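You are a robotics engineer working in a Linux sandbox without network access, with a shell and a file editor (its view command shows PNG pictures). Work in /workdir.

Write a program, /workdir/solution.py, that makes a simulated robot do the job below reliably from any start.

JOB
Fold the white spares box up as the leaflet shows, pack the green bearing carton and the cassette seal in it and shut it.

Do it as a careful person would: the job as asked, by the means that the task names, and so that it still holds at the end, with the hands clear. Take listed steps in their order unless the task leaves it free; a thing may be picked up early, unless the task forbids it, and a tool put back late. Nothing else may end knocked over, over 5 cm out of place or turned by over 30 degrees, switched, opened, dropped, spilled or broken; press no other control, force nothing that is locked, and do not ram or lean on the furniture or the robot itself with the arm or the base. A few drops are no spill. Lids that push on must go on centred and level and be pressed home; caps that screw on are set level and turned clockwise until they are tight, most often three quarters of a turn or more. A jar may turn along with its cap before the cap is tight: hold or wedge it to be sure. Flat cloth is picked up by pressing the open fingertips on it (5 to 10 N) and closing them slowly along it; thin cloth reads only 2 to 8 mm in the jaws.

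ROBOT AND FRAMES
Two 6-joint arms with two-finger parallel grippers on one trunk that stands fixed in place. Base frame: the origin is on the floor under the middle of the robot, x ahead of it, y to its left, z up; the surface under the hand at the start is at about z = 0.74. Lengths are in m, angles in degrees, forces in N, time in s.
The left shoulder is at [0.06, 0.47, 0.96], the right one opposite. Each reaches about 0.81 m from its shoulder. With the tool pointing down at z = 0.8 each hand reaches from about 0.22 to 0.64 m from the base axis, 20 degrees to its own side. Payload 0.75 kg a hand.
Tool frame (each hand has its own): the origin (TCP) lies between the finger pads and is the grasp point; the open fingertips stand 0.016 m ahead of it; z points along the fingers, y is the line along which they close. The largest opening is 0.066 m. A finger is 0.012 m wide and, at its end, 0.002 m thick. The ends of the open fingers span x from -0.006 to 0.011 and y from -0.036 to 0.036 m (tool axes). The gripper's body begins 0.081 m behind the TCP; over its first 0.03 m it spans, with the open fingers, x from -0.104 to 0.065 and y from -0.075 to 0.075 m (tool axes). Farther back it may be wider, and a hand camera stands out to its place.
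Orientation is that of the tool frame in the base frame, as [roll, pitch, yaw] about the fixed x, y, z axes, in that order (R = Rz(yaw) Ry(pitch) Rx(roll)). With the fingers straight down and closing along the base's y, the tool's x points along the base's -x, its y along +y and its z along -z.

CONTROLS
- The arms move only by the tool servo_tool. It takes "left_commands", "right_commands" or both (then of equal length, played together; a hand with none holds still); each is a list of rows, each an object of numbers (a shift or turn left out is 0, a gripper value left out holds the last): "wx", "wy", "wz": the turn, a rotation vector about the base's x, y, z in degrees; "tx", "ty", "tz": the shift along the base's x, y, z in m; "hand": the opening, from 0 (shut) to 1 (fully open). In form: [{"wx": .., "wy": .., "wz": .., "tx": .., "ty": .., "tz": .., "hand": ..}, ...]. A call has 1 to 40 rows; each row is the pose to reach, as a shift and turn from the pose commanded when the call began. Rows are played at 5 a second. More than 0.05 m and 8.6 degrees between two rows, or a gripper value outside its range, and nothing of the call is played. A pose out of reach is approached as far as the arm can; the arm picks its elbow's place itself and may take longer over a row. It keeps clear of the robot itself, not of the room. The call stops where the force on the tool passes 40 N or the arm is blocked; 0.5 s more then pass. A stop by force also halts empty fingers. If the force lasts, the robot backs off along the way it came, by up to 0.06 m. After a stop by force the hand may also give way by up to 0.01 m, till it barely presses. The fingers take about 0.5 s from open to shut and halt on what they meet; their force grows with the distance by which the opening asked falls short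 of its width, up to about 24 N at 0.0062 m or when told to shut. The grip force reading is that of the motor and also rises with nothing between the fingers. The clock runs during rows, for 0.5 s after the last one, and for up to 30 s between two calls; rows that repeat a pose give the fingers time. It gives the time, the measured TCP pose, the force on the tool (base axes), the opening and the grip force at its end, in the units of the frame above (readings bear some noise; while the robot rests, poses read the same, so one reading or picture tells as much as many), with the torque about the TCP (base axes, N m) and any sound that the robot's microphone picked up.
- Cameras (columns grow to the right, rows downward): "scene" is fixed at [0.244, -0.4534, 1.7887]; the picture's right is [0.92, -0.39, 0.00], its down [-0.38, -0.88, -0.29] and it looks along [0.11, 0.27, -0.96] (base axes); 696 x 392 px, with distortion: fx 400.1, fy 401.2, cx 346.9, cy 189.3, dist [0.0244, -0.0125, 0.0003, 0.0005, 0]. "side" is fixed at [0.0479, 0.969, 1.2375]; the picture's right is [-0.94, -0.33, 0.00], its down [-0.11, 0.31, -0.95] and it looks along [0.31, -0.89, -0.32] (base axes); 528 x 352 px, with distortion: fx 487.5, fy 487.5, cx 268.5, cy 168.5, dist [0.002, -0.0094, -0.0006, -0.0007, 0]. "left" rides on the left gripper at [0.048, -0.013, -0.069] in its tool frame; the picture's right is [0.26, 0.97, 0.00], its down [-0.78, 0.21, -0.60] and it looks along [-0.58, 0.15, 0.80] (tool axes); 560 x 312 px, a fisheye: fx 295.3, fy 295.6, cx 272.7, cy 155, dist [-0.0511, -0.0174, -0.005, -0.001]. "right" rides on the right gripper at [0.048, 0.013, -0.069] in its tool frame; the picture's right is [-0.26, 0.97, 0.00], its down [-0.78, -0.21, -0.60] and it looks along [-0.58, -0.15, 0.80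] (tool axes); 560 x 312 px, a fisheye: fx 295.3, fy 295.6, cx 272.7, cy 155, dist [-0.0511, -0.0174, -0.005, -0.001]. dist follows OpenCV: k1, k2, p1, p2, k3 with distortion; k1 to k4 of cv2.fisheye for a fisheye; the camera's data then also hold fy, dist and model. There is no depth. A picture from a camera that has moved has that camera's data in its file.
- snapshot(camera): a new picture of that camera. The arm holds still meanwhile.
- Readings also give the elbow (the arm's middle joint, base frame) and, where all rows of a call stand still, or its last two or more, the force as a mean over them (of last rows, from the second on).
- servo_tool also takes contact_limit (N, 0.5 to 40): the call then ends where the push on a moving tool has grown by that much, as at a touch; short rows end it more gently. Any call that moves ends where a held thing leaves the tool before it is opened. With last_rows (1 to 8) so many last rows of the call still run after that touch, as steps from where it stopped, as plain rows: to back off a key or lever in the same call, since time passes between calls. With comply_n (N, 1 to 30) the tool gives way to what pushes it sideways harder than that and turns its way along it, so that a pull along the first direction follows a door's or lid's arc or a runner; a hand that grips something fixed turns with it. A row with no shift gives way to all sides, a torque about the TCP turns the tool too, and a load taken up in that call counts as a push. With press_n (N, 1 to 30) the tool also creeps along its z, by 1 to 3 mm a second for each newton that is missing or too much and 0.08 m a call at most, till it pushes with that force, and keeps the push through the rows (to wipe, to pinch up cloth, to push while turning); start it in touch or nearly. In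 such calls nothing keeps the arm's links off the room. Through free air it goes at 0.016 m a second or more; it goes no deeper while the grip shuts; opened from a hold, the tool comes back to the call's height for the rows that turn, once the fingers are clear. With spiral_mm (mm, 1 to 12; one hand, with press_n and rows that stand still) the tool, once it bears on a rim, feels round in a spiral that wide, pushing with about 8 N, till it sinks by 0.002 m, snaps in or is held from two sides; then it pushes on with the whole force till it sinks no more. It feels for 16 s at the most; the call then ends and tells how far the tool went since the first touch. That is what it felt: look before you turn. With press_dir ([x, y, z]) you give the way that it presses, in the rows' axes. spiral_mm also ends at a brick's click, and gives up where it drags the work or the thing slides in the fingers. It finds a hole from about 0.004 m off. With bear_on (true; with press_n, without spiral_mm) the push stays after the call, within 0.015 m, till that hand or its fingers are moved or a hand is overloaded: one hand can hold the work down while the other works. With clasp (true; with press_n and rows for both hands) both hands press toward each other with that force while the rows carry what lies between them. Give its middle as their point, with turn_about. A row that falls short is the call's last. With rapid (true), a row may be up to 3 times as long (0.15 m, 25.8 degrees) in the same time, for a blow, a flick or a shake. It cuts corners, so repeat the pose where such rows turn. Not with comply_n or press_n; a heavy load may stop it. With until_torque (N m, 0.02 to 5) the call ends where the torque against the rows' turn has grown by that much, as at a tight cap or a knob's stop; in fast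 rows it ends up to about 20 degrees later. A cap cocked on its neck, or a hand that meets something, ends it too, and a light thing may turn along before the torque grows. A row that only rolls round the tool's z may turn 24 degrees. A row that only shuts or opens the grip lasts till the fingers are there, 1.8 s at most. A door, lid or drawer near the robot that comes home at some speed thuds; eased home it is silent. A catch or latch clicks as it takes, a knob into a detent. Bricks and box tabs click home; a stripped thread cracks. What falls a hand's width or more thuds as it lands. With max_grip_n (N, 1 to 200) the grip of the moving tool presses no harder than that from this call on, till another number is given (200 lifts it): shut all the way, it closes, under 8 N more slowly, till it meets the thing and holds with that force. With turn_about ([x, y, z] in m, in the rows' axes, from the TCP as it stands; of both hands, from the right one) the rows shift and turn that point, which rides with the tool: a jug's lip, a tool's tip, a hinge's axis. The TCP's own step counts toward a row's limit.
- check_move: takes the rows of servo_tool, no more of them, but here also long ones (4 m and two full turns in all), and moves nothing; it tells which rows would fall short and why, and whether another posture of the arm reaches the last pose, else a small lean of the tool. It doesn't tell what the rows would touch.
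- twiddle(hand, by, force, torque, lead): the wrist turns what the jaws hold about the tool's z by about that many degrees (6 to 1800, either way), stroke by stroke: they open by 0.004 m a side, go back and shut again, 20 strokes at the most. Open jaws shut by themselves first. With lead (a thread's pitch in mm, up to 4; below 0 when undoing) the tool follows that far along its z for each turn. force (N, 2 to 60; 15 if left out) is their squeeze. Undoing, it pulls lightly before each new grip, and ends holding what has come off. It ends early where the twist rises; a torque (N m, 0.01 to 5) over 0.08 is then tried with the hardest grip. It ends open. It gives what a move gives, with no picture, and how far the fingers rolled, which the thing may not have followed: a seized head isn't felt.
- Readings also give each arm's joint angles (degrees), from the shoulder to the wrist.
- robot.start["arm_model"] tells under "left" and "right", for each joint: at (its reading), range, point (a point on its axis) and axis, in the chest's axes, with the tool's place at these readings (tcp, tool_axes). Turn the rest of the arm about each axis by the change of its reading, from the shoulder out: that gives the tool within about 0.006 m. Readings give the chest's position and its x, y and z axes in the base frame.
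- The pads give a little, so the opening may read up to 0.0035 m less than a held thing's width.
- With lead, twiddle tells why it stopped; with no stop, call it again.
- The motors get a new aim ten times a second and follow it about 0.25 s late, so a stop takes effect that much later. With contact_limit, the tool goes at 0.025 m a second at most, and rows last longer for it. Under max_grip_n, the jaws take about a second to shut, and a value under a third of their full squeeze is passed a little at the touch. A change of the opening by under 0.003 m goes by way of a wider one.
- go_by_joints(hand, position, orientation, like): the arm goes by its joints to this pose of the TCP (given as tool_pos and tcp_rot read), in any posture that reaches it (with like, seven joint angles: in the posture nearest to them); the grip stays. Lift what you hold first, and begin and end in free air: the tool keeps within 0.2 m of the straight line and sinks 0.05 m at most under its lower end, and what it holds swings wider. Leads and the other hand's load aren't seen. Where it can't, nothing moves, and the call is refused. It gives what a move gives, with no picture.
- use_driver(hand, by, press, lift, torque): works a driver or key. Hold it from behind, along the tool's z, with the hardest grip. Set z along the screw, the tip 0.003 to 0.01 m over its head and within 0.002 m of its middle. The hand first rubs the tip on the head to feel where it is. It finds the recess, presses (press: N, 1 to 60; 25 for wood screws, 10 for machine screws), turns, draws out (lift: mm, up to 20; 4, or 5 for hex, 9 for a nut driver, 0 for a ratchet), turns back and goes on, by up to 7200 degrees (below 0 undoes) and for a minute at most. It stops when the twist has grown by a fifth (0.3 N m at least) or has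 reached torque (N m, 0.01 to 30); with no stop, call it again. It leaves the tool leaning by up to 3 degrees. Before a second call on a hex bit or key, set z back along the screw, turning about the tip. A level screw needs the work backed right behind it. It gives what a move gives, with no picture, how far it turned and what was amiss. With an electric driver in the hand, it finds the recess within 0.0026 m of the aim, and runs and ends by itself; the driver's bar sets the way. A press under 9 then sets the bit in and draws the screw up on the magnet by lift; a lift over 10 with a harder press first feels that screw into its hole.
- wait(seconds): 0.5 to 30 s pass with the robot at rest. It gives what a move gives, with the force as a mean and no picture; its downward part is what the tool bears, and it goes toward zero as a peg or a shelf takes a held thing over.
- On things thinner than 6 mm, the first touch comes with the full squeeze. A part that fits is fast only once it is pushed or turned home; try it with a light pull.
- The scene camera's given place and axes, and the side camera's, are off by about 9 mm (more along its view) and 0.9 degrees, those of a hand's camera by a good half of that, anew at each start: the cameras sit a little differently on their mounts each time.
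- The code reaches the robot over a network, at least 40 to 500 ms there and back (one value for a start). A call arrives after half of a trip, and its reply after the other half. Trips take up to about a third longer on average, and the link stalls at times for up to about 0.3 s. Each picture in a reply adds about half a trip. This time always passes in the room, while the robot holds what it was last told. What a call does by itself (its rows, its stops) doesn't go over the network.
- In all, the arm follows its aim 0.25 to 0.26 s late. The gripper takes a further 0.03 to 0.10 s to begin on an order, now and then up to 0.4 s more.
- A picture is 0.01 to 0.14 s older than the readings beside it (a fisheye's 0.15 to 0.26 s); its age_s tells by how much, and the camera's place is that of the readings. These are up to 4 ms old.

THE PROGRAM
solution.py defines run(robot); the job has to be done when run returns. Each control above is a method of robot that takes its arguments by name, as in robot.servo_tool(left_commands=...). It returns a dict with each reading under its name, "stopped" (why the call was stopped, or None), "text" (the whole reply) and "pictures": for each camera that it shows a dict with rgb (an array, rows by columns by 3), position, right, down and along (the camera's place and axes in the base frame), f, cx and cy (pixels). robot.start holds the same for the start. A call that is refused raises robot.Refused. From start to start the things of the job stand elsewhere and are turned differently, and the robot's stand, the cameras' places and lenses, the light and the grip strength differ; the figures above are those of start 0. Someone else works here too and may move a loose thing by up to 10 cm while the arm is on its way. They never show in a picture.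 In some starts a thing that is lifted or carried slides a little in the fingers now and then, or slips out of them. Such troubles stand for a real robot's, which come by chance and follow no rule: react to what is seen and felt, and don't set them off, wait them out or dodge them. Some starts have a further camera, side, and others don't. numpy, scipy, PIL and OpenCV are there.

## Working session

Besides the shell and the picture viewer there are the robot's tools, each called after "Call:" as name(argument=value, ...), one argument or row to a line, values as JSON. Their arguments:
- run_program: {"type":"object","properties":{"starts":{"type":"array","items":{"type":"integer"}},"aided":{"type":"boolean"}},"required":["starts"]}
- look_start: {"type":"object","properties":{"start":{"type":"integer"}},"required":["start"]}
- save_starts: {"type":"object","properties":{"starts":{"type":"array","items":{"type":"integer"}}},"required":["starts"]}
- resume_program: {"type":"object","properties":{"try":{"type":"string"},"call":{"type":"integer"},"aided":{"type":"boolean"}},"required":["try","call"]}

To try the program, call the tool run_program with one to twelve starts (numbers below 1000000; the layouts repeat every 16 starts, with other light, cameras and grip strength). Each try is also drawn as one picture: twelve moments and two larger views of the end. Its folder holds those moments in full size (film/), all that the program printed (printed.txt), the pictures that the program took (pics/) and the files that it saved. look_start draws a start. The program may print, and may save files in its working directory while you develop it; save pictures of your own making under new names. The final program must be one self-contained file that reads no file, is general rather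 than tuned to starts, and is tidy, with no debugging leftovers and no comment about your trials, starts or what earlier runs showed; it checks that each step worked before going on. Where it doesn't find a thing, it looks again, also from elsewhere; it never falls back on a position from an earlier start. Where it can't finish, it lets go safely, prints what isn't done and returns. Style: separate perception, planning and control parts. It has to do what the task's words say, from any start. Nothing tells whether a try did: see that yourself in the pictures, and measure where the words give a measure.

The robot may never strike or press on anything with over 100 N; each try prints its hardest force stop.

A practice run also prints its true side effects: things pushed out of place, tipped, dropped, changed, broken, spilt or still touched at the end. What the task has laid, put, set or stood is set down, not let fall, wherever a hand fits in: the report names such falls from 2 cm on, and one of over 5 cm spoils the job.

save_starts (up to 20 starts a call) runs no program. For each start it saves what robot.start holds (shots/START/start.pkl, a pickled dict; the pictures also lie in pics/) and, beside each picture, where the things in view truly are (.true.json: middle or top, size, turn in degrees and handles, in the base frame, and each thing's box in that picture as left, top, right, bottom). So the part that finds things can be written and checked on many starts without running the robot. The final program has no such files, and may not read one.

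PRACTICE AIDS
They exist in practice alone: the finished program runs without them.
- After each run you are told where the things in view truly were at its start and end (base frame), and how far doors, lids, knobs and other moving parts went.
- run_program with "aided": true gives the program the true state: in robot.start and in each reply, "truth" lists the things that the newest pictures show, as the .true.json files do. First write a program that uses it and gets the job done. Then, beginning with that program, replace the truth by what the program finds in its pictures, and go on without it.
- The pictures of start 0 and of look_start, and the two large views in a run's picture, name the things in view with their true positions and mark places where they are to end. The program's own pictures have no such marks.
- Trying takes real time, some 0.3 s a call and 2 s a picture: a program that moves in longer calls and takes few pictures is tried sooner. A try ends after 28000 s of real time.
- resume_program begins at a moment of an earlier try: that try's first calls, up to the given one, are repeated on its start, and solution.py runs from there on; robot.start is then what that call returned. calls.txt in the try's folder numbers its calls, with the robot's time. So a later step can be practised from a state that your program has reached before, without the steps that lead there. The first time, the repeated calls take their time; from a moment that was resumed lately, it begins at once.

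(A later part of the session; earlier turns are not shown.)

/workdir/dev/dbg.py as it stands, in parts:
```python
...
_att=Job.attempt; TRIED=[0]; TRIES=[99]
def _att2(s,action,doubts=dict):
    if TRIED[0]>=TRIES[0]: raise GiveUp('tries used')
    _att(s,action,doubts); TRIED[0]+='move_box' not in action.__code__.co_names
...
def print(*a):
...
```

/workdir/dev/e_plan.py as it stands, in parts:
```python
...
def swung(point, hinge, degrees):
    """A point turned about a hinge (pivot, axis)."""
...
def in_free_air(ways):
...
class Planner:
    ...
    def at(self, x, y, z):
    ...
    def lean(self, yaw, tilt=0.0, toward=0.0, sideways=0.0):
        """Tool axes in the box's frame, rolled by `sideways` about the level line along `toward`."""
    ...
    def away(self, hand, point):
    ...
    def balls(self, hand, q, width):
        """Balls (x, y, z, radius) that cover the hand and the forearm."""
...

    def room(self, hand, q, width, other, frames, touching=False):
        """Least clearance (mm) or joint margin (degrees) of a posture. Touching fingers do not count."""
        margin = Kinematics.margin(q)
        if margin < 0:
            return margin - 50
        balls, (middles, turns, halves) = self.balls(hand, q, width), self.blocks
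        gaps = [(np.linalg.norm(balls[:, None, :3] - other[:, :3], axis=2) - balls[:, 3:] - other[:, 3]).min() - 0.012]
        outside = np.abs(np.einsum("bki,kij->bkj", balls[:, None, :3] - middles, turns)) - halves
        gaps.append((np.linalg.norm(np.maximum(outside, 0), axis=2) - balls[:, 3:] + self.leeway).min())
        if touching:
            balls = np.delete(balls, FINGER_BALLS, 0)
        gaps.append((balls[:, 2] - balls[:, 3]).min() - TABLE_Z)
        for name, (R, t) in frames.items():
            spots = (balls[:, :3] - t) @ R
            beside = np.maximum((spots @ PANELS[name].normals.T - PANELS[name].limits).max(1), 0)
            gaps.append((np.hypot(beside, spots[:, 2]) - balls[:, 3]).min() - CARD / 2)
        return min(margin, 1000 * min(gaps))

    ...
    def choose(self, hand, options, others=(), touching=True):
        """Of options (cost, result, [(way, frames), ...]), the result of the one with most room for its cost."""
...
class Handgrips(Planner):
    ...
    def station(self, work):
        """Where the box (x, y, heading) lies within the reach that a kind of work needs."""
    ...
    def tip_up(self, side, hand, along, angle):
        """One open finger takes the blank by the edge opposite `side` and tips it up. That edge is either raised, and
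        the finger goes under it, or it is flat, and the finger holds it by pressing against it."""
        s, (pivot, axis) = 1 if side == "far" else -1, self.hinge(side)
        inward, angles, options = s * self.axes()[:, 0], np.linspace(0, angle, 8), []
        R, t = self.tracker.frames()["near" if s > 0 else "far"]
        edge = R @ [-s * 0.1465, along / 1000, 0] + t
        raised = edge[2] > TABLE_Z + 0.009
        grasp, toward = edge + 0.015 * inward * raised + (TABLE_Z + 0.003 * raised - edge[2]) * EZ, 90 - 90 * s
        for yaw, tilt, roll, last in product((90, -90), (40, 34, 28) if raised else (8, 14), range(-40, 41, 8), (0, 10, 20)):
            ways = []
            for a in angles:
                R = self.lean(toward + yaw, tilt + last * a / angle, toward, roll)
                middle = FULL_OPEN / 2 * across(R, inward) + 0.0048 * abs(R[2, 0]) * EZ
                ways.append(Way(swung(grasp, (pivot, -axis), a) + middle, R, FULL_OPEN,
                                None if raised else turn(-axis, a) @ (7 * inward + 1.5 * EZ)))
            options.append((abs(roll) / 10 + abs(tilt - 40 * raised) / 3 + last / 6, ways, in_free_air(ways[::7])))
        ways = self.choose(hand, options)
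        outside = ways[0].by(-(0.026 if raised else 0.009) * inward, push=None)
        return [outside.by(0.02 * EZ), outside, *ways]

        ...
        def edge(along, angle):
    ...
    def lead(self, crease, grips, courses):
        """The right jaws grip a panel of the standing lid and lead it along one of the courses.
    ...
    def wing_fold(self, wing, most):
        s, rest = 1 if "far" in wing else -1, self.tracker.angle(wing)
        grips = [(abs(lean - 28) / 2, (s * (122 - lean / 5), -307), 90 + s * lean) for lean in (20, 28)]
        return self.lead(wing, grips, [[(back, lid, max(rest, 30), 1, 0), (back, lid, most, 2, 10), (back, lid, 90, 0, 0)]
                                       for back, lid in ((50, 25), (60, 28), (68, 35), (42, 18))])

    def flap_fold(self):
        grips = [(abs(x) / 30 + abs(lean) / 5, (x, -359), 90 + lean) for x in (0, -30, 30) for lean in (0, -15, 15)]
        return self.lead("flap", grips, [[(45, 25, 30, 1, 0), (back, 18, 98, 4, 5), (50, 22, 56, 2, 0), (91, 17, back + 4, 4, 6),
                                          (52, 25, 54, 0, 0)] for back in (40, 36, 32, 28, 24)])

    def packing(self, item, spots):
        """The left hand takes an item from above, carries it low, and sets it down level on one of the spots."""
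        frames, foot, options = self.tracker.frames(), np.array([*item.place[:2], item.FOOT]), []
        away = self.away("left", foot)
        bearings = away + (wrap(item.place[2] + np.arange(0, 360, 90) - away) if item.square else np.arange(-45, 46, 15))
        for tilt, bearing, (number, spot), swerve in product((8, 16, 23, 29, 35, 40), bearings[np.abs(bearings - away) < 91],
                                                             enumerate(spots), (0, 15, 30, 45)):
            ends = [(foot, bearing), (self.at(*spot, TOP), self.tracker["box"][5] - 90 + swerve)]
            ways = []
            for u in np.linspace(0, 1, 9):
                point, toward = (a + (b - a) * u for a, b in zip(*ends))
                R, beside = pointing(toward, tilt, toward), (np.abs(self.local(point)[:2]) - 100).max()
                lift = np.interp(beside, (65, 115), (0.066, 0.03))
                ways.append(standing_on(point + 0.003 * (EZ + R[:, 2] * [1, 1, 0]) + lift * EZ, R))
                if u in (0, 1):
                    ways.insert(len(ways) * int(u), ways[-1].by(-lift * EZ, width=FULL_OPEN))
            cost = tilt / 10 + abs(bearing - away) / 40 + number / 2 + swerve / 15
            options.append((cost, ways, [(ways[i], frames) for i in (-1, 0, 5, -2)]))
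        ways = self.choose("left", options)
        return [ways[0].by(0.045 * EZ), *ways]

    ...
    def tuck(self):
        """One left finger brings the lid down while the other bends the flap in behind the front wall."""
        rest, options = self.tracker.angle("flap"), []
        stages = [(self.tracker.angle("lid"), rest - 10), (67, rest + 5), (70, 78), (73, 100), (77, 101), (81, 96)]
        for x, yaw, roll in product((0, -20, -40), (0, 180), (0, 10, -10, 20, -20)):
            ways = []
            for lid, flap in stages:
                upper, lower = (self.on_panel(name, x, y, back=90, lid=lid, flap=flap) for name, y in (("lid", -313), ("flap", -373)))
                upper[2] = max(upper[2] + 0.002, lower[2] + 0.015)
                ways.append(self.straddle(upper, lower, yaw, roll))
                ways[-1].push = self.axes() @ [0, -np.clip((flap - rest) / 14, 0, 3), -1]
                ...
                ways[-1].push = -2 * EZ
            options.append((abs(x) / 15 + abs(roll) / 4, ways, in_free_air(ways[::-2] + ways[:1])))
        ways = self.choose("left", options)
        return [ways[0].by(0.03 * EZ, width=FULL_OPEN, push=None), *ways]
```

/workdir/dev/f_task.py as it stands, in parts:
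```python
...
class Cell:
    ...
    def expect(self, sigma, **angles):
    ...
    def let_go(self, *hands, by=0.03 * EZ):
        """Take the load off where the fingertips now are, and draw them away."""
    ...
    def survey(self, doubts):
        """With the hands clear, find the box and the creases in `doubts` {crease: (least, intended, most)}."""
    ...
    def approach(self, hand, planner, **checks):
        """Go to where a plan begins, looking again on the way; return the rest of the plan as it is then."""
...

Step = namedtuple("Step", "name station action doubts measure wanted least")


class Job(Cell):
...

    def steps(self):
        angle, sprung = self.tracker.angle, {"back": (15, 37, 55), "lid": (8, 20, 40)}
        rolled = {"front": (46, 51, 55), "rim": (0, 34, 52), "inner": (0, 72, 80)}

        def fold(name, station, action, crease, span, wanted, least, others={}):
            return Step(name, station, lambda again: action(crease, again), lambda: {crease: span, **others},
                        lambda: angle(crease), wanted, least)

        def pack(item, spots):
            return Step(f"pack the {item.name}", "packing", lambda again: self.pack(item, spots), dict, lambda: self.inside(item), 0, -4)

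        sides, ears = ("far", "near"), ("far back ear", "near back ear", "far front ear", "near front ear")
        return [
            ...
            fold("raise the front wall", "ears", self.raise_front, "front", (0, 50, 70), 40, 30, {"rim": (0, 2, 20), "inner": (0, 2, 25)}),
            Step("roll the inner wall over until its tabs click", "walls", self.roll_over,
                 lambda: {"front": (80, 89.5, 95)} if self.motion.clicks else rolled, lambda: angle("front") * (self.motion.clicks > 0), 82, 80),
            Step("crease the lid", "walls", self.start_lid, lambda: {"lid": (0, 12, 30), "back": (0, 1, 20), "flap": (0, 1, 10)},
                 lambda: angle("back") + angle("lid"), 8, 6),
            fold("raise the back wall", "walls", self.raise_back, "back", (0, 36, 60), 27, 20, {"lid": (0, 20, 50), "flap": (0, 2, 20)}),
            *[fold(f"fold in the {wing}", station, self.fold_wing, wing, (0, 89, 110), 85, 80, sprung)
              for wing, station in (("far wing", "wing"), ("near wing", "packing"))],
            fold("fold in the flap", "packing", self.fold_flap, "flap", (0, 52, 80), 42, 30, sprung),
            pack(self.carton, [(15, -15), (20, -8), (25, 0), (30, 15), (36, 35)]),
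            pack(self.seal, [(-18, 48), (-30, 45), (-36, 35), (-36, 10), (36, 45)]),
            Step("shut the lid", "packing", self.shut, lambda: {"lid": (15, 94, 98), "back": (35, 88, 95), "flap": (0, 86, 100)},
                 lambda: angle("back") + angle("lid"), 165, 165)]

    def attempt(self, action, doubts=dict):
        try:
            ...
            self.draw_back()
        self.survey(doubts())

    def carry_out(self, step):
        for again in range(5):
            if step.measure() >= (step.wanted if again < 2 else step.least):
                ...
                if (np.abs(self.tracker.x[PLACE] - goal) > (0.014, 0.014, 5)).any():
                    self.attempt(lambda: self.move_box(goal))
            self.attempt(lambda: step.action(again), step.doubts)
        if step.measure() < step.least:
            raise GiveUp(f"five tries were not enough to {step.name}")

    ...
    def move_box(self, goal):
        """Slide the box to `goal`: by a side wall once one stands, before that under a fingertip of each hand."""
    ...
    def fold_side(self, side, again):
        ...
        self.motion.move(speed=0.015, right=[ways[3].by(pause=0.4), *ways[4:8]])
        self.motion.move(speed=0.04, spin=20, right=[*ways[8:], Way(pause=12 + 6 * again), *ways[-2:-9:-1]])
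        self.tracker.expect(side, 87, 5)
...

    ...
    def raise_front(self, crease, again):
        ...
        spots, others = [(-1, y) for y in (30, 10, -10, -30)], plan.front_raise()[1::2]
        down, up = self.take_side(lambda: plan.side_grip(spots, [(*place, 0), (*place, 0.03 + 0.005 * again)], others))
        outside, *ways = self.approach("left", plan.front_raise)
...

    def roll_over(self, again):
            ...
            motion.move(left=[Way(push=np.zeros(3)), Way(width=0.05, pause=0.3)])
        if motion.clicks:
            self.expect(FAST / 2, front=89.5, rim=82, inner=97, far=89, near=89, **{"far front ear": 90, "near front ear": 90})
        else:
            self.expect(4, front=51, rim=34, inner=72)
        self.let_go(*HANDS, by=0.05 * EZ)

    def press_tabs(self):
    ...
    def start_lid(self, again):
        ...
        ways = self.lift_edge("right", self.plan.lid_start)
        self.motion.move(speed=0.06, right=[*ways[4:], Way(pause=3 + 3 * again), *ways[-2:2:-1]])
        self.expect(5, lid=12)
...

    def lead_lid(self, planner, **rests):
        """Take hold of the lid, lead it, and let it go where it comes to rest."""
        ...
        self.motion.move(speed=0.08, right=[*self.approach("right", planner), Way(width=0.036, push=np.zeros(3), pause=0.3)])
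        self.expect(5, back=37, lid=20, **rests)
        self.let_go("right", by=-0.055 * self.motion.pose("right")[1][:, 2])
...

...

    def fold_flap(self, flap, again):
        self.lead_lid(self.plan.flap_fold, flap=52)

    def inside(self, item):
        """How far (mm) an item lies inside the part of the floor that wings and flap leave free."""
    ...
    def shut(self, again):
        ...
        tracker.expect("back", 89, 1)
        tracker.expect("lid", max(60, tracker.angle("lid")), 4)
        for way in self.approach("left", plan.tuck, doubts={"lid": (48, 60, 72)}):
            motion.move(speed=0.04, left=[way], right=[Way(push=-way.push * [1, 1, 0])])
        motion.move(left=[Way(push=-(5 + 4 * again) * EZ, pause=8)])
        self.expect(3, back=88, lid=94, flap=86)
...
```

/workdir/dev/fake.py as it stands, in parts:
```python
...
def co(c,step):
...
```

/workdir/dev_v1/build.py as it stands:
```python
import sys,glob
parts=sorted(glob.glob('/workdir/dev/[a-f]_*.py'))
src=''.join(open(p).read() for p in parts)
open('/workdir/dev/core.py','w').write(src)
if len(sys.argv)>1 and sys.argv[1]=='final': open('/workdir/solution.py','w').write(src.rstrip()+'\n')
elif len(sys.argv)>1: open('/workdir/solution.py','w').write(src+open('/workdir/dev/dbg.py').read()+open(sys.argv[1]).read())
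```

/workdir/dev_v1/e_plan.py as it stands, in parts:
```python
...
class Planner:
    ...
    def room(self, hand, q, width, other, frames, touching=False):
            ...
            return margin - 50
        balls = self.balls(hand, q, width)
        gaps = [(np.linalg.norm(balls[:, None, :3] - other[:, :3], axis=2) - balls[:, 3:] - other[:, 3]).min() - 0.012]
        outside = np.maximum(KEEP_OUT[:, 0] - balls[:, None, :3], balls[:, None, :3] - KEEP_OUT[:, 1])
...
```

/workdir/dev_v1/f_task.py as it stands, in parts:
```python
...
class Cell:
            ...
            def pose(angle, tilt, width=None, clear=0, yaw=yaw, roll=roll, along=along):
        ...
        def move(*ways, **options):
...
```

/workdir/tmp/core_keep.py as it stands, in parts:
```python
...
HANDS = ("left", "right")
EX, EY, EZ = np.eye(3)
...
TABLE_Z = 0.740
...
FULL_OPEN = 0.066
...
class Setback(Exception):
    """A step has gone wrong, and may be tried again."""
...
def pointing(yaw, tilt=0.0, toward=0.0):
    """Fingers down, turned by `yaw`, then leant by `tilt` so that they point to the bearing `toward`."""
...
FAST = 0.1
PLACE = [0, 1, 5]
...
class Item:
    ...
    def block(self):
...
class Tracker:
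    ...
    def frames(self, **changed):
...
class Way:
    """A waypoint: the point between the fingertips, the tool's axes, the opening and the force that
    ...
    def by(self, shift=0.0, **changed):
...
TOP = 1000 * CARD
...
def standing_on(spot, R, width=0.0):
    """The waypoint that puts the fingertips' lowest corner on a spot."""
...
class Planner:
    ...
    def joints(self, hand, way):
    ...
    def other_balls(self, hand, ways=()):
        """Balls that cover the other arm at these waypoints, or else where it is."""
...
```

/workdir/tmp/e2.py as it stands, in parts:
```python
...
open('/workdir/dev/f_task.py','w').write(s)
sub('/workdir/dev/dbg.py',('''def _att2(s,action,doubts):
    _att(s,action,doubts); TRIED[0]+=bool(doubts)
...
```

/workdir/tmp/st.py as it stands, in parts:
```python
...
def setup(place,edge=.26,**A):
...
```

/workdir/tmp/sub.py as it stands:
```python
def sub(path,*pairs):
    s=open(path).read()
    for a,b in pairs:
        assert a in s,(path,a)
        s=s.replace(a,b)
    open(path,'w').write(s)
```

```bash
cd /workdir/tmp; python - <<'E'
from sub import sub
sub('../dev/e_plan.py',
("""        grasp, toward = edge + 0.015 * inward * raised + (TABLE_Z + 0.003 * raised - edge[2]) * EZ, 90 - 90 * s
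""","""        foot, toward = edge + (TABLE_Z + 0.003 * raised - edge[2]) * EZ, 90 - 90 * s
        depths = raised * np.interp(angles, (0, 14), (min(0.7 * (edge[2] - foot[2]), 0.015), 0.015))
"""),
("""            for a in angles:
                R = self.lean(toward + yaw, tilt + last""","""            for a, depth in zip(angles, depths):
                R = self.lean(toward + yaw, tilt + last"""),
("Way(swung(grasp, (pivot, -axis), a)","Way(swung(foot + depth * inward, (pivot, -axis), a)"),
("ways[0].by(-(0.026 if raised else 0.009) * inward","ways[0].by(-(0.011 + depths[0] if raised else 0.009) * inward"),
("(s * (122 - lean / 5), -307)","(s * (122 - lean / 5), -311)"),
("""[[(back, lid, max(rest, 30), 1, 0), (back, lid, most, 2, 10), (back, lid, 90, 0, 0)]
                                       for back, lid in ((50, 25), (60, 28), (68, 35), (42, 18))])""",
"""[[(back, lid, max(rest, 30), 0, 0), (back, lid, most, 0.5, 10), (back, lid, 90, 0, 0)]
                                       for back, lid in ((48, 27), (57, 31), (66, 37), (40, 22))])"""),
("""                                          (52, 25, 54, 0, 0)] for back in (40, 36, 32, 28, 24)])""",
"""                                          (52, 25, 50, 0, 0), (45, 56, 50, -5, 5), (42, 30, 54, 0, 0)]
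                                         for back in (40, 36, 32, 28, 24)])"""),
("""        away = self.away("left", foot)
""","""        away = self.away("left", foot)
        spots = sorted(spots, key=lambda spot: max(item.size / 2 + 0.008 - self.gaps(self.at(*spot, 5)[None]).min(), 0))[:4]
"""),
("[(ways[i], frames) for i in (-1, 0, 5, -2)]","[(ways[i], frames) for i in (-1, 0, 5, -2, 1, 2, 3, 4, 6, 7, 8)]"),
("""    def room(self, hand, q, width, other, frames, touching=False):""","""    def gaps(self, points):
        \"\"\"The distance from each point to each block.\"\"\"
        middles, turns, halves = self.blocks
        outside = np.abs(np.einsum("bki,kij->bkj", points[:, None] - middles, turns)) - halves
        return np.linalg.norm(np.maximum(outside, 0), axis=2)

    def room(self, hand, q, width, other, frames, touching=False):"""),
("""        balls, (middles, turns, halves) = self.balls(hand, q, width), self.blocks
""","""        balls = self.balls(hand, q, width)
"""),
("""        outside = np.abs(np.einsum("bki,kij->bkj", balls[:, None, :3] - middles, turns)) - halves
        gaps.append((np.linalg.norm(np.maximum(outside, 0), axis=2) - balls[:, 3:] + self.leeway).min())
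""","""        gaps.append((self.gaps(balls[:, :3]) - balls[:, 3:] + self.leeway).min())
"""),
("""        stages = [(self.tracker.angle("lid"), rest - 10), (67, rest + 5),""",
"""        stages = [(min(self.tracker.angle("lid") - 6, 58), rest - 12), (60, rest - 4), (67, rest + 5),"""),
)
sub('../dev/f_task.py',
("""Step = namedtuple("Step", "name station action doubts measure wanted least")
""","""Step = namedtuple("Step", "name station action look measure wanted least")
TRIES = 10
LOCKED = {"front": 89.5, "rim": 86, "inner": 93, "far": 89, "near": 89, "far front ear": 90, "near front ear": 90}
"""),
("""    def steps(self):
        angle, sprung = self.tracker.angle, {"back": (15, 37, 55), "lid": (8, 20, 40)}
        rolled = {"front": (46, 51, 55), "rim": (0, 34, 52), "inner": (0, 72, 80)}

        def fold(name, station, action, crease, span, wanted, least, others={}):
            return Step(name, station, lambda again: action(crease, again), lambda: {crease: span, **others},
                        lambda: angle(crease), wanted, least)

        def pack(item, spots):
            return Step(f"pack the {item.name}", "packing", lambda again: self.pack(item, spots), dict, lambda: self.inside(item), 0, -4)
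""","""    locked = False

    def steps(self):
        angle, sprung = self.tracker.angle, {"back": (15, 37, 55), "lid": (5, 20, 42)}

        def look(**doubts):
            return lambda: self.survey(doubts)

        def fold(name, station, action, crease, span, wanted, least, others={}):
            return Step(name, station, lambda again: action(crease, again), look(**{crease: span}, **others),
                        lambda: angle(crease), wanted, least)

        def pack(item, spots):
            return Step(f"pack the {item.name}", "packing", lambda again: self.pack(item, spots), look(), lambda: self.inside(item), 0, -4)
"""),
("""self.roll_over,
                 lambda: {"front": (80, 89.5, 95)} if self.motion.clicks else rolled, lambda: angle("front") * (self.motion.clicks > 0), 82, 80),""",
"""self.roll_over, self.check_wall, lambda: self.locked, 1, 1),"""),
("""lambda: {"lid": (0, 12, 30), "back": (0, 1, 20), "flap": (0, 1, 10)},""","""look(lid=(0, 12, 30), back=(0, 1, 20), flap=(0, 1, 10)),"""),
("""(0, 89, 110), 85, 80, sprung)""","""(0, 89, 110), 85, 80, {**sprung, "flap": (-25, -5, 5)})"""),
("""            fold("fold in the flap", "packing", self.fold_flap, "flap", (0, 52, 80), 42, 30, sprung),
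""","""            Step("fold in the flap", "packing", self.fold_flap, look(flap=(-25, 52, 80), **sprung),
                 lambda: min(angle("flap"), angle("back") + 14, angle("lid") + 30), 42, 30),
"""),
("[(-18, 48), (-30, 45), (-36, 35), (-36, 10), (36, 45)]","[(-18, 48), (-30, 45), (-36, 35), (-42, 45), (-36, 10), (-45, 25), (36, 45)]"),
("""lambda: {"lid": (15, 94, 98), "back": (35, 88, 95), "flap": (0, 86, 100)},
                 lambda: angle("back") + angle("lid"), 165, 165)]""","""look(lid=(15, 94, 98), back=(35, 88, 95), flap=(0, 86, 100)),
                 lambda: angle("back") + angle("lid"), 162, 162)]"""),
("""    def attempt(self, action, doubts=dict):""","""    def attempt(self, action, look):"""),
("""        self.survey(doubts())
""","""        look()
"""),
("for again in range(5):","for again in range(TRIES):"),
("self.attempt(lambda: self.move_box(goal))","self.attempt(lambda: self.move_box(goal), lambda: self.survey({}))"),
("step.doubts)","step.look)"),
("five tries were","{TRIES} tries were"),
("""        if motion.clicks:
            self.expect(FAST / 2, front=89.5, rim=82, inner=97, far=89, near=89, **{"far front ear": 90, "near front ear": 90})
        else:
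            self.expect(4, front=51, rim=34, inner=72)
        self.let_go(*HANDS, by=0.05 * EZ)
""","""        self.expect(4, **LOCKED if motion.clicks else {"front": 51, "rim": 34, "inner": 72})
        self.let_go(*HANDS, by=0.05 * EZ)

    def check_wall(self):
        \"\"\"The double wall is locked if its tabs were heard and it is seen to stand by itself.\"\"\"
        if self.motion.clicks:
            self.expect(FAST / 2, **LOCKED)
            self.survey({"front": (45, 89.5, 92)})
            self.locked = self.tracker.angle("front") > 70
        if self.locked:
            self.expect(FAST / 2, **LOCKED)
        else:
            self.survey({"front": (46, 51, 55), "rim": (0, 34, 52), "inner": (0, 72, 80)})
"""),
("self.expect(5, back=37, lid=20, **rests)","self.expect(5, **{\"back\": 37, \"lid\": 20, **rests})"),
("""    def fold_flap(self, flap, again):
        self.lead_lid(self.plan.flap_fold, flap=52)""","""    def fold_flap(self, again):
        self.lead_lid(self.plan.flap_fold, lid=28, flap=53)"""),
("""        tracker.expect("lid", max(60, tracker.angle("lid")), 4)
        for way in self.approach("left", plan.tuck, doubts={"lid": (48, 60, 72)}):
            motion.move(speed=0.04, left=[way], right=[Way(push=-way.push * [1, 1, 0])])
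""","""        tracker.expect("lid", max(53, tracker.angle("lid") + 3), 4)
        for way in self.approach("left", plan.tuck, doubts={"lid": (40, 53, 72)}):
            motion.move(speed=0.04, left=[way], right=[Way(push=-way.push * [1, 1, 0])])
            if motion.pose("left")[0][2] > way.tip[2] + 0.012:
                raise Setback("the lid does not come down")
"""),
("(*place, 0.03 + 0.005 * again)","(*place, 0.03 + 0.005 * min(again, 3))"),
("Way(pause=12 + 6 * again)","Way(pause=12 + 6 * min(again, 3))"),
("Way(pause=3 + 3 * again)","Way(pause=3 + 3 * min(again, 3))"),
("-(5 + 4 * again) * EZ","-(5 + 3 * min(again, 2)) * EZ"),
)
sub('../dev/dbg.py',("def _att2(s,action,doubts=dict):","def _att2(s,action,doubts):"))
E
cd ..; cat dev/fake.py; python dev/build.py
```

```text
"""Kinematic stand-in for the robot: checks all plans offline on layouts. usage: fake.py starts..."""
import sys,pickle,json,glob,numpy as np,os,types,time
os.chdir('/workdir/tmp')
mod=types.ModuleType('solx'); sys.modules['solx']=mod; G=mod.__dict__
exec(compile(open('/workdir/dev/core.py').read()+open('/workdir/dev/dbg.py').read(),'solution.py','exec'),G)
globals().update({k:v for k,v in G.items() if k[0]!='_'})
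class Fake:
    class Refused(Exception): pass
    def __init__(s,n): s.start=pickle.load(open(f'/workdir/shots/{n}/start.pkl','rb')); s.rep={k:v for k,v in s.start.items() if k!='truth'}; s.rep['text']=''; s.rep['stopped']=None
def call(m,name,**k): return m.robot.r.rep
def send(m,plans):
    m.robot.n+=1; m.rows=getattr(m,'rows',0)+max(map(len,plans.values()))
    for h,p in plans.items():
        a=m.arms[h]; a.aim,a.lag,a.aim_width,a.push,a.told=p[-1]; a.q=a.aim.copy(); a.width=a.aim_width
        if a.width==0 and getattr(CUR[0],'now',None) and h=='left': a.width=CUR[0].now.size
        if h=='left' and abs(a.width-.010)<1e-6: m.clicks=2
Motion.call=call; Motion.send=send; Motion.move=G['_move']; G['save']=lambda *a:None
def survey(c,doubts):
    c.park()
    if not c.failed:
        for k,v in doubts.items(): c.tracker.expect(k,v[1],1)
    if doubts: c.travel('right',c.plan.view_of(next(iter(doubts)),[])); c.park()
    c.now=None; c.furnish()
def attempt(c,action,doubts=dict):
    c.failed=False
    try: action()
    except Setback as e: print('   SETBACK',e); c.draw_back()
    c.survey(doubts())
def find_item(c,item): c.now=item
Job.survey=survey; Job.attempt=attempt; Cell.peek=lambda *a,**k:None; Cell.find_item=find_item; Cell.picture=lambda c,n:None; Item.find=lambda *a:True
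def co(c,step):
    goal=c.plan.station(step.station); print('  -',step.name) if os.environ.get('V') else None
    if (np.abs(c.tracker.x[PLACE]-goal)>(.014,.014,5)).any(): c.attempt(lambda:c.move_box(goal))
    c.attempt(lambda:step.action(0),step.doubts)
_r=Planner.route
def r2(s,hand,goal):
    try: return _r(s,hand,goal)
    except Setback as e:
        a=s.arms[hand]; print('ROUTE',hand,e,s.local(s.tracker.tip_pose(hand,a.aim)[0]).round(),a.width,why(s,hand,a.aim,goal.width,s.other_balls(hand),s.tracker.frames(),False))
        for u in np.linspace(0,1,11):
            q=a.aim+(s.joints(hand,goal)-a.aim)*u; print('ROUTE   ',q.round(),why(s,hand,q,goal.width,s.other_balls(hand),s.tracker.frames(),False))
        raise
Planner.route=r2
for n in map(int,sys.argv[1:]):
    t=time.time(); rb=Fake(n); c=begin(rb); tr=c.tracker; T={}; SHOWN.clear(); VERB[0]=float(os.environ.get('ROOM',0.5))
    for q in glob.glob(f'/workdir/shots/{n}/pics/*.true.json'):
        j=json.load(open(q)); T.update({t['name']:t for t in (j['things'] if isinstance(j,dict) else j)})
    cam=tr.take_in('scene',rb.start['pictures']['scene']); tr.table_edge=find_table_edge(cam)
    b=T['white spares box']; tr.x[PLACE]=*b['centre'][:2],wrap(b['yaw']-180)
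    for it,k in((c.carton,'green bearing carton'),(c.seal,'cassette seal')): it.place=np.array([*T[k]['centre'][:2],T[k]['yaw']])
    c.tray=find_tray(cam)
    c.furnish(); print('layout',n,'edge',round(tr.table_edge,3))
    c.motion.go(**{h:[c.plan.park(h)] for h in HANDS})
    for step in c.steps(): co(c,step)
    print('   rows',c.motion.rows,'sim s',c.motion.rows/5,'cpu',round(time.time()-t))
```

```bash
cd /workdir/tmp; python - <<'E'
from sub import sub
sub('../dev/e_plan.py',
("""        spots = sorted(spots, key=lambda spot: max(item.size / 2 + 0.008 - self.gaps(self.at(*spot, 5)[None]).min(), 0))[:4]
""","""        gaps = self.gaps(np.array([self.at(*spot, 5) for spot in spots])).min(1)
        spots = [spot for spot, gap in zip(spots, gaps) if gap >= min(item.size / 2 + 0.008, gaps.max())]
"""))
sub('../dev/f_task.py',("look(flap=(-25, 52, 80), **sprung)","look(flap=(-25, 53, 80), back=(15, 38, 55), lid=(5, 28, 45))"))
sub('../dev/fake.py',("def attempt(c,action,doubts=dict):","def attempt(c,action,look):"),("    c.survey(doubts())","    look()"),
("c.attempt(lambda:c.move_box(goal))","c.attempt(lambda:c.move_box(goal),lambda:c.survey({}))"),("step.doubts)","step.look)"))
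E
cd ..; python dev/build.py; (OMP_NUM_THREADS=1 python dev/fake.py 0 1 2 3 4 5 6 7 > tmp/a.txt 2>&1 & OMP_NUM_THREADS=1 python dev/fake.py 8 9 10 11 12 13 14 15 > tmp/b.txt 2>&1; wait); cat tmp/a.txt tmp/b.txt | cut -c1-190 | head -90
```

```text
layout 0 edge 0.236
        pin left room 2 tilt 30 to -135 br -180 tip [-14.  28.   5.] joints:2(b0) inner:4(b4) (0.7s)
        front_stop left room 2 tilt 24 to -90 br 0 tip [  0. 133.  30.] flap:2(b4) joints:13(b0) (0.0s)
   rows 5339 sim s 1067.8 cpu 30
layout 1 edge 0.244
        pin left room 2 tilt 30 to -135 br -180 tip [-14.  28.   5.] joints:2(b0) inner:4(b4) (0.7s)
        front_stop left room 2 tilt 24 to -90 br 0 tip [  0. 133.  30.] flap:2(b4) joints:13(b0) (0.0s)
   rows 5352 sim s 1070.4 cpu 32
layout 2 edge 0.232
        pin left room 2 tilt 30 to -135 br -180 tip [-14.  28.   5.] joints:2(b0) inner:4(b4) (0.6s)
        packing left room 2 tilt 23 to -42 br -42 tip [361. 260.   8.] joints:2(b0) inner:3(b25) (0.2s)
        choose packing left failed -7
          option 244 [-7. -2. 24.  9. 25. 23. 21. 21. 26. 25. 19.] worst q [-68.  74.  35.  -1.  48.   3.] tip [-36.   4.   8.] near:-7(b3) block6:-2(b6)
          option 328 [-7.  0. 17. 14. 23. 20. 17. 15. 18. 19. 22.] worst q [-67.  70.  46.  -2.  35.   4.] tip [-36.   4.   8.] near:-7(b3) rim:-7(b25)
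   SETBACK the left hand finds no posture with enough room
        front_stop left room 2 tilt 24 to -90 br 0 tip [  0. 133.  30.] flap:2(b4) joints:13(b0) (0.0s)
   SETBACK the left hand cannot reach [ 0.314 -0.105  0.952]
   rows 5138 sim s 1027.6 cpu 33
layout 3 edge 0.248
        pin left room 2 tilt 30 to -135 br -180 tip [-14.  28.   5.] joints:2(b0) inner:4(b4) (0.8s)
        front_stop left room 2 tilt 24 to -90 br 0 tip [  0. 133.  30.] flap:2(b4) joints:13(b0) (0.0s)
   SETBACK the left hand cannot reach [ 0.314 -0.105  0.952]
   rows 5226 sim s 1045.2 cpu 33
layout 4 edge 0.268
        pin left room 2 tilt 30 to -135 br -180 tip [-14.  28.   5.] joints:2(b0) inner:4(b4) (0.7s)
        packing left room -5 tilt 29 to -15 br -15 tip [304. 352.   9.] block4:-5(b9) joints:7(b0) (0.2s)
        front_stop left room 2 tilt 24 to -90 br 0 tip [  0. 133.  30.] flap:2(b4) joints:13(b0) (0.0s)
   rows 5358 sim s 1071.6 cpu 32
layout 5 edge 0.26
        pin left room 2 tilt 30 to -135 br -180 tip [-14.  28.   5.] joints:2(b0) inner:4(b4) (0.7s)
        packing left room 2 tilt 23 to -36 br -36 tip [283. 312.   8.] joints:2(b0) inner:3(b25) (0.2s)
        choose packing left failed -7
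          option 172 [-7. -7. 16.  9.  4. 14. 12. 12. 21. 26. 20.] worst q [-68.  74.  35.  -1.  48.   3.] tip [-36.   4.   8.] near:-7(b3) block6:-2(b6)
          option 184 [-7.  0. 14.  9.  9.  7.  7.  8. 20. 26. 20.] worst q [-68.  74.  35.  -1.  48.   3.] tip [-36.   4.   8.] near:-7(b3) block6:-2(b6)
   SETBACK the left hand finds no posture with enough room
        front_stop left room 2 tilt 24 to -90 br 0 tip [  0. 133.  30.] flap:2(b4) joints:13(b0) (0.0s)
   SETBACK the left hand cannot reach [ 0.314 -0.105  0.952]
   rows 5117 sim s 1023.4 cpu 38
layout 6 edge 0.232
        pin left room 2 tilt 30 to -135 br -180 tip [-14.  28.   5.] joints:2(b0) inner:4(b4) (0.7s)
        packing left room 2 tilt 40 to -23 br -23 tip [264. 416.  10.] block4:2(b19) joints:4(b0) (0.2s)
        front_stop left room 2 tilt 24 to -90 br 0 tip [  0. 133.  30.] flap:2(b4) joints:13(b0) (0.0s)
   SETBACK the left hand cannot reach [ 0.314 -0.105  0.952]
   rows 5240 sim s 1048.0 cpu 33
layout 7 edge 0.26
        pin left room 2 tilt 30 to -135 br -180 tip [-14.  28.   5.] joints:2(b0) inner:4(b4) (0.6s)
        front_stop left room 2 tilt 24 to -90 br 0 tip [  0. 133.  30.] flap:2(b4) joints:13(b0) (0.0s)
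   SETBACK the left hand cannot reach [ 0.314 -0.105  0.952]
   rows 5241 sim s 1048.2 cpu 32
layout 8 edge 0.296
        pin left room 2 tilt 30 to -134 br -178 tip [-14.  28.   5.] joints:2(b0) inner:4(b4) (0.4s)
        front_stop left room 2 tilt 24 to -90 br 0 tip [  0. 133.  30.] flap:2(b4) joints:14(b0) (0.0s)
   SETBACK the left hand cannot reach [ 0.327 -0.098  0.952]
   rows 5207 sim s 1041.4 cpu 29
layout 9 edge 0.276
        pin left room 2 tilt 30 to -135 br -180 tip [-14.  28.   5.] joints:2(b0) inner:4(b4) (0.4s)
        front_stop left room 2 tilt 24 to -90 br 0 tip [  0. 133.  30.] flap:2(b4) joints:13(b0) (0.0s)
   SETBACK the left hand cannot reach [ 0.314 -0.105  0.952]
   rows 5235 sim s 1047.0 cpu 29
layout 10 edge 0.236
        pin left room 2 tilt 30 to -135 br -180 tip [-14.  28.   5.] joints:2(b0) inner:4(b4) (0.6s)
        front_stop left room 2 tilt 24 to -90 br 0 tip [  0. 133.  30.] flap:2(b4) joints:13(b0) (0.0s)
   rows 5348 sim s 1069.6 cpu 32
layout 11 edge 0.268
        pin left room 2 tilt 30 to -135 br -180 tip [-14.  28.   5.] joints:2(b0) inner:4(b4) (0.7s)
        front_stop left room 2 tilt 24 to -90 br 0 tip [  0. 133.  30.] flap:2(b4) joints:13(b0) (0.0s)
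   rows 5330 sim s 1066.0 cpu 31
layout 12 edge 0.288
        pin left room 2 tilt 30 to -135 br -179 tip [-14.  28.   5.] joints:2(b0) inner:4(b4) (0.4s)
        front_stop left room 2 tilt 24 to -90 br 0 tip [  0. 133.  30.] flap:2(b4) joints:14(b0) (0.0s)
   SETBACK the left hand cannot reach [ 0.319 -0.102  0.952]
   rows 5205 sim s 1041.0 cpu 30
layout 13 edge 0.336
        pin left room 0 tilt 30 to -130 br -23 tip [-15.  30.   4.] inner:0(b9) rim:0(b9) (0.6s)
        packing left room 1 tilt 23 to -57 br -57 tip [127. 167.   8.] joints:1(b0) inner:3(b25) (0.2s)
        choose packing left failed -7
          option 259 [-6. 21. 17.  8. 24. 24. 20. 17. 20. 22. 16.] worst q [-69.  76.  34.  25.  52. -56.] tip [-32.   6.   8.] near:-6(b3) joints:1(b0)
          option 271 [-6. 16. 17.  8. 19. 16. 16. 15. 21. 21. 16.] worst q [-69.  76.  34.  25.  52. -56.] tip [-32.   6.   8.] near:-6(b3) joints:1(b0)
   SETBACK the left hand finds no posture with enough room
        front_stop left room 2 tilt 24 to -90 br 0 tip [  0. 133.  30.] flap:2(b4) joints:15(b0) (0.0s)
   SETBACK the left hand cannot reach [ 0.346 -0.083  0.963]
   rows 5083 sim s 1016.6 cpu 35
layout 14 edge 0.236
        pin left room 2 tilt 30 to -135 br -180 tip [-14.  28.   5.] joints:2(b0) inner:4(b4) (0.6s)
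        packing left room 2 tilt 23 to -49 br -49 tip [164. 167.   8.] joints:2(b0) inner:3(b25) (0.2s)
        choose packing left failed -7
          option 172 [-7. 18. 26.  9. 21. 20. 22. 25. 27. 22. 16.] worst q [-68.  74.  35.  -1.  48.   3.] tip [-36.   4.   8.] near:-7(b3) block6:-2(b6)
          option 184 [-7. 10. 24.  9. 14. 14. 17. 21. 27. 22. 17.] worst q [-68.  74.  35.  -1.  48.   3.] tip [-36.   4.   8.] near:-7(b3) block6:-2(b6)
   SETBACK the left hand finds no posture with enough room
        front_stop left room 2 tilt 24 to -90 br 0 tip [  0. 133.  30.] flap:2(b4) joints:13(b0) (0.0s)
```

```bash
cd /workdir/tmp; python - <<'E'
from sub import sub
sub('../dev/e_plan.py',
("""    def flap_fold(self):
        grips = [(abs(x) / 30 + abs(lean) / 5, (x, -359), 90 + lean) for x in (0, -30, 30) for lean in (0, -15, 15)]
        return self.lead("flap", grips, [[(45, 25, 30, 1, 0), (back, 18, 98, 4, 5), (50, 22, 56, 2, 0), (91, 17, back + 4, 4, 6),
                                          (52, 25, 50, 0, 0), (45, 56, 50, -5, 5), (42, 30, 54, 0, 0)]
                                         for back in (40, 36, 32, 28, 24)])""",
"""    def flap_fold(self):
        \"\"\"Fold the flap in, set the back wall's crease anew, and the lid's too if it has gone flat.\"\"\"
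        grips = [(abs(x) / 30 + abs(lean) / 5, (x, -359), 90 + lean) for x in (0, -30, 30) for lean in (0, -15, 15)]
        more = [(45, 46, 50, -4, 5), (42, 24, 54, 0, 0)] if self.tracker.angle("lid") < 12 else []
        return self.lead("flap", grips, [[(45, 25, 30, 1, 0), (back, 18, 98, 4, 5), (50, 22, 56, 2, 0), (91, 17, back + 4, 4, 6),
                                          (52, 25, 54, 0, 0), *more] for back in (40, 36, 32, 28, 24)])"""),
("""        stages = [(min(self.tracker.angle("lid") - 6, 58), rest - 12), (60, rest - 4), (67, rest + 5), (70, 78), (73, 100), (77, 101), (81, 96)]
        for x, yaw, roll in product((0, -20, -40), (0, 180), (0, 10, -10, 20, -20)):
            ways = []
            for lid, flap in stages:
""","""        stages = [(60, rest - 4), (67, rest + 5), (70, 78), (73, 100), (77, 101), (81, 96)]
        for early, x, yaw, roll in product((5, 2, 0), (0, -20, -40), (0, 180), (0, 10, -10, 20, -20)):
            ways = []
            for lid, flap in [(min(self.tracker.angle("lid") - early, 58), rest - 12), *stages]:
"""),
("""            options.append((abs(x) / 15 + abs(roll) / 4, ways, in_free_air(ways[::-2] + ways[:1])))
        ways = self.choose("left", options)
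        return [ways[0].by(0.03 * EZ, width=FULL_OPEN, push=None), *ways]
""","""            ways.insert(0, ways[0].by(0.025 * EZ, width=FULL_OPEN, push=None))
            options.append((abs(x) / 15 + abs(roll) / 4 + (5 - early) / 2, ways, in_free_air(ways[::-2] + ways[:1])))
        return self.choose("left", options)
"""))
sub('../dev/f_task.py',("look(flap=(-25, 53, 80), back=(15, 38, 55), lid=(5, 28, 45))","look(flap=(-25, 53, 80), **sprung)"),
("self.lead_lid(self.plan.flap_fold, lid=28, flap=53)","self.lead_lid(self.plan.flap_fold, flap=53)"),
("self.expect(5, **{\"back\": 37, \"lid\": 20, **rests})","self.expect(5, back=37, lid=20, **rests)"),
("angle(\"lid\") + 30), 42, 30)","angle(\"lid\") + 31), 42, 30)"))
sub('../dev/fake.py',("    for step in c.steps(): co(c,step)","""    for k,step in enumerate(c.steps()):
        if k<int(os.environ.get('FROM',0)):
            tr.x[PLACE]=c.plan.station(step.station); c.failed=False; c.motion.clicks=2; step.look()
        else: co(c,step)"""))
E
cd ..; python dev/build.py; export FROM=12; (OMP_NUM_THREADS=1 python dev/fake.py 0 1 2 3 4 5 6 7 > tmp/a.txt 2>&1 & OMP_NUM_THREADS=1 python dev/fake.py 8 9 10 11 12 13 14 15 > tmp/b.txt 2>&1; wait); cat tmp/a.txt tmp/b.txt | grep -v "front_stop\|rows" | cut -c1-190 | head -90
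```

```text
layout 0 edge 0.236
layout 1 edge 0.244
layout 2 edge 0.232
        packing left room 2 tilt 23 to -42 br -42 tip [361. 260.   8.] joints:2(b0) inner:3(b25) (0.1s)
        choose packing left failed -7
          option 244 [-7. -2. 24.  9. 25. 23. 21. 21. 26. 25. 19.] worst q [-68.  74.  35.  -1.  48.   3.] tip [-36.   4.   8.] near:-7(b3) block6:-2(b6)
          option 328 [-7.  0. 17. 14. 23. 20. 17. 15. 18. 19. 22.] worst q [-67.  70.  46.  -2.  35.   4.] tip [-36.   4.   8.] near:-7(b3) rim:-7(b25)
   SETBACK the left hand finds no posture with enough room
layout 3 edge 0.248
layout 4 edge 0.268
        packing left room -5 tilt 29 to -15 br -15 tip [304. 352.   9.] block4:-5(b9) joints:7(b0) (0.2s)
layout 5 edge 0.26
        packing left room 2 tilt 23 to -36 br -36 tip [283. 312.   8.] joints:2(b0) inner:3(b25) (0.2s)
        choose packing left failed -7
          option 172 [-7. -7. 16.  9.  4. 14. 12. 12. 21. 26. 20.] worst q [-68.  74.  35.  -1.  48.   3.] tip [-36.   4.   8.] near:-7(b3) block6:-2(b6)
          option 184 [-7.  0. 14.  9.  9.  7.  7.  8. 20. 26. 20.] worst q [-68.  74.  35.  -1.  48.   3.] tip [-36.   4.   8.] near:-7(b3) block6:-2(b6)
   SETBACK the left hand finds no posture with enough room
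layout 6 edge 0.232
        packing left room 2 tilt 40 to -23 br -23 tip [264. 416.  10.] block4:2(b19) joints:4(b0) (0.2s)
layout 7 edge 0.26
layout 8 edge 0.296
layout 9 edge 0.276
layout 10 edge 0.236
layout 11 edge 0.268
layout 12 edge 0.288
layout 13 edge 0.336
        packing left room 1 tilt 23 to -57 br -57 tip [127. 167.   8.] joints:1(b0) inner:3(b25) (0.1s)
        choose packing left failed -7
          option 259 [-6. 21. 17.  8. 24. 24. 20. 17. 20. 22. 16.] worst q [-69.  76.  34.  25.  52. -56.] tip [-32.   6.   8.] near:-6(b3) joints:1(b0)
          option 271 [-6. 16. 17.  8. 19. 16. 16. 15. 21. 21. 16.] worst q [-69.  76.  34.  25.  52. -56.] tip [-32.   6.   8.] near:-6(b3) joints:1(b0)
   SETBACK the left hand finds no posture with enough room
layout 14 edge 0.236
        packing left room 2 tilt 23 to -49 br -49 tip [164. 167.   8.] joints:2(b0) inner:3(b25) (0.1s)
        choose packing left failed -7
          option 172 [-7. 18. 26.  9. 21. 20. 22. 25. 27. 22. 16.] worst q [-68.  74.  35.  -1.  48.   3.] tip [-36.   4.   8.] near:-7(b3) block6:-2(b6)
          option 184 [-7. 10. 24.  9. 14. 14. 17. 21. 27. 22. 17.] worst q [-68.  74.  35.  -1.  48.   3.] tip [-36.   4.   8.] near:-7(b3) block6:-2(b6)
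   SETBACK the left hand finds no posture with enough room
layout 15 edge 0.284
```

```bash
cd /workdir/tmp; cat st.py | head -40; cat > s9.py <<'E'
from st import *
E
sed -n '/def packing/,/def straddle/p' ../dev/e_plan.py
```

```text
import sys; sys.path.insert(0,'/workdir/dev')
from core import *
import pickle
st=pickle.load(open('/workdir/shots/11/start.pkl','rb'))
class R: start=st
c=Job(R); tr,plan=c.tracker,c.plan
def put(h,w): a=c.arms[h]; a.q=a.aim=plan.joints(h,w); a.width=w.width
def setup(place,edge=.26,**A):
    tr.reset(); tr.x[PLACE]=place; tr.table_edge=edge; plan.furnish(None,[])
    for k in CREASES: tr.expect(k,A.get(k.replace(' ','_'),{'far':88,'near':88,'front':90,'rim':80,'inner':99}.get(k,86 if 'ear' in k[-3:] and k!='near' else 0)),1)
    for h in HANDS: put(h,plan.park(h))
def room(f):
    try: r=f(); return round(plan.least_room),r
    except Setback: return round(plan.least_room),None
def held(f):
    a,w=room(f)
    if w is None: return a,
    b,p=room(lambda:plan.pin('left',[(-10,30,TOP),(-30,40,TOP),(-40,55,TOP)],16,w[::-3],[tr.frames(),tr.frames(back=91,lid=30)]))
    if p is None: return a,b
    put('left',p[1]); d,_=room(f); put('left',plan.park('left')); return a,b,d
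    def packing(self, item, spots):
        """The left hand takes an item from above, carries it low, and sets it down level on one of the spots."""
        frames, foot, options = self.tracker.frames(), np.array([*item.place[:2], item.FOOT]), []
        away = self.away("left", foot)
        gaps = self.gaps(np.array([self.at(*spot, 5) for spot in spots])).min(1)
        spots = [spot for spot, gap in zip(spots, gaps) if gap >= min(item.size / 2 + 0.008, gaps.max())]
        bearings = away + (wrap(item.place[2] + np.arange(0, 360, 90) - away) if item.square else np.arange(-45, 46, 15))
        for tilt, bearing, (number, spot), swerve in product((8, 16, 23, 29, 35, 40), bearings[np.abs(bearings - away) < 91],
                                                             enumerate(spots), (0, 15, 30, 45)):
            ends = [(foot, bearing), (self.at(*spot, TOP), self.tracker["box"][5] - 90 + swerve)]
            ways = []
            for u in np.linspace(0, 1, 9):
                point, toward = (a + (b - a) * u for a, b in zip(*ends))
                R, beside = pointing(toward, tilt, toward), (np.abs(self.local(point)[:2]) - 100).max()
                lift = np.interp(beside, (65, 115), (0.066, 0.03))
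                ways.append(standing_on(point + 0.003 * (EZ + R[:, 2] * [1, 1, 0]) + lift * EZ, R))
                if u in (0, 1):
                    ways.insert(len(ways) * int(u), ways[-1].by(-lift * EZ, width=FULL_OPEN))
            cost = tilt / 10 + abs(bearing - away) / 40 + number / 2 + swerve / 15
            options.append((cost, ways, [(ways[i], frames) for i in (-1, 0, 5, -2, 1, 2, 3, 4, 6, 7, 8)]))
        ways = self.choose("left", options)
        return [ways[0].by(0.045 * EZ), *ways]

    def straddle(self, first, second, yaw, roll):
```

```bash
cd /workdir/tmp; cat > s9.py <<'E'
from st import *
for edge in (.24,.336):
    tr.table_edge=edge; P=plan.station('packing')
    setup(P,edge,back=38,lid=20,flap=53,far_wing=89,near_wing=89,rim=86,inner=93); fr=tr.frames(); other=plan.other_balls('left')
    print('edge',edge,'x:',list(range(-54,55,12)))
    for tilts in ((8,16),(23,),(29,),(35,40)):
        print(' tilts',tilts)
        for y in range(48,-55,-17):
            row=[]
            for x in range(-54,55,12):
                best=-99
                for tilt,sw in product(tilts,(-30,-15,0,15,30,45)):
                    t=P[2]-90+sw; R=pointing(t,tilt,t); w=standing_on(plan.at(x,y,TOP)+0.003*(EZ+R[:,2]*[1,1,0]),R)
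                    best=max(best,min(plan.room('left',plan.joints('left',v),FULL_OPEN,other,fr,True) for v in (w,w.by(.066*EZ))))
                row.append(round(best))
            print(f'  y{y:4d}',' '.join(f'{v:4d}' for v in row))
E
OMP_NUM_THREADS=1 python s9.py
```

```text
edge 0.24 x: [-54, -42, -30, -18, -6, 6, 18, 30, 42, 54]
 tilts (8, 16)
  y  48  -14   -5    4    7    7    7    6    4   -5  -13
  y  31  -20   -8    2    2    2    1    1    0  -50  -51
  y  14  -54  -55  -55  -56  -58  -61  -68  -68  -68  -68
  y  -3  -68  -68  -68  -68  -68  -68  -68  -68  -68  -68
  y -20  -68  -68  -68  -68  -68  -68  -68  -68  -68  -68
  y -37  -68  -68  -68  -68  -68  -68  -68  -68  -68  -68
  y -54  -68  -68  -68  -68  -68  -68  -68  -68  -68  -68
 tilts (23,)
  y  48  -11   -7    0    7    7    7    7    0   -7  -11
  y  31  -11    1    5    5    5    5    5    3    1   -2
  y  14  -11   -7    2    3    3    3    3    2   -7  -19
  y  -3  -52  -52  -52  -52  -53  -53  -54  -55  -56  -57
  y -20  -68  -68  -68  -68  -68  -68  -68  -68  -68  -68
  y -37  -68  -68  -68  -68  -68  -68  -68  -68  -68  -68
  y -54  -68  -68  -68  -68  -68  -68  -68  -68  -68  -68
 tilts (29,)
  y  48  -14   -6    0    0    0    0    0    0   -6  -14
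  y  31   -9   -2    3    3    3    3    3    0   -3   -3
  y  14   -9   -6   -3   -1    0    0    0    0    0   -9
  y  -3  -18   -6   -2    3    3    3    2    2   -6  -18
  y -20  -51  -51  -52  -52  -52  -53  -53  -54  -55  -56
  y -37  -65  -68  -68  -68  -68  -68  -68  -68  -68  -68
  y -54  -68  -68  -68  -68  -68  -68  -68  -68  -68  -68
 tilts (35, 40)
  y  48  -16   -9   -7   -7   -7   -7   -7   -7   -9  -17
  y  31   -7   -5    0    4    4    4    4    0   -5  -10
  y  14  -16  -10  -10  -10    0    1    1    1    1    1
  y  -3   -7   -6   -6    1    4    4    4    3    3   -6
  y -20  -16   -4    1    3    5    4    4    4    1   -6
  y -37  -22  -12   -1    1    1    0  -50  -51  -51  -52
  y -54  -54  -54  -54  -55  -55  -56  -56  -57  -58  -59
edge 0.336 x: [-54, -42, -30, -18, -6, 6, 18, 30, 42, 54]
 tilts (8, 16)
  y  48  -14   -5    4    7    6    6    5    4   -5  -14
  y  31  -20   -8    1    2    1    1  -50  -51  -53  -54
  y  14  -53  -54  -54  -56  -60  -68  -68  -68  -68  -68
  y  -3  -68  -68  -68  -68  -68  -68  -68  -68  -68  -68
  y -20  -68  -68  -68  -68  -68  -68  -68  -68  -68  -68
  y -37  -68  -68  -68  -68  -68  -68  -68  -68  -68  -68
  y -54  -68  -68  -68  -68  -68  -68  -68  -68  -68  -68
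 tilts (23,)
  y  48  -11   -7    0    7    7    7    7    0   -7  -11
  y  31  -11    1    5    5    5    5    5    3    1   -2
  y  14  -19   -7    2    3    3    3    2    1  -50  -51
  y  -3  -50  -51  -52  -52  -53  -54  -55  -57  -63  -68
  y -20  -68  -68  -68  -68  -68  -68  -68  -68  -68  -68
  y -37  -68  -68  -68  -68  -68  -68  -68  -68  -68  -68
  y -54  -68  -68  -68  -68  -68  -68  -68  -68  -68  -68
 tilts (29,)
  y  48  -14   -6    0    0    0    0    0    0   -6  -14
  y  31   -9   -2    3    3    3    3    3    0   -3   -3
  y  14   -9   -6   -3   -1    2    2    1    1    0   -9
  y  -3  -18   -6   -2    3    3    3    2    1   -6  -51
  y -20  -50  -51  -51  -52  -53  -53  -54  -56  -57  -59
  y -37  -58  -60  -65  -68  -68  -68  -68  -68  -68  -68
  y -54  -68  -68  -68  -68  -68  -68  -68  -68  -68  -68
 tilts (35, 40)
  y  48  -16   -9   -7   -7   -7   -7   -7   -7   -9  -17
  y  31   -7   -5    0    4    4    4    4    0   -5  -10
  y  14  -16  -10  -10  -10    0    1    1    1    1    1
  y  -3   -7   -6   -6    1    5    4    4    4    3    0
  y -20  -16   -4    1    3    5    4    4    3    1   -6
  y -37  -17  -12   -1    1    1    0  -51  -51  -52  -53
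  y -54  -53  -53  -54  -55  -55  -56  -57  -58  -60  -62
```

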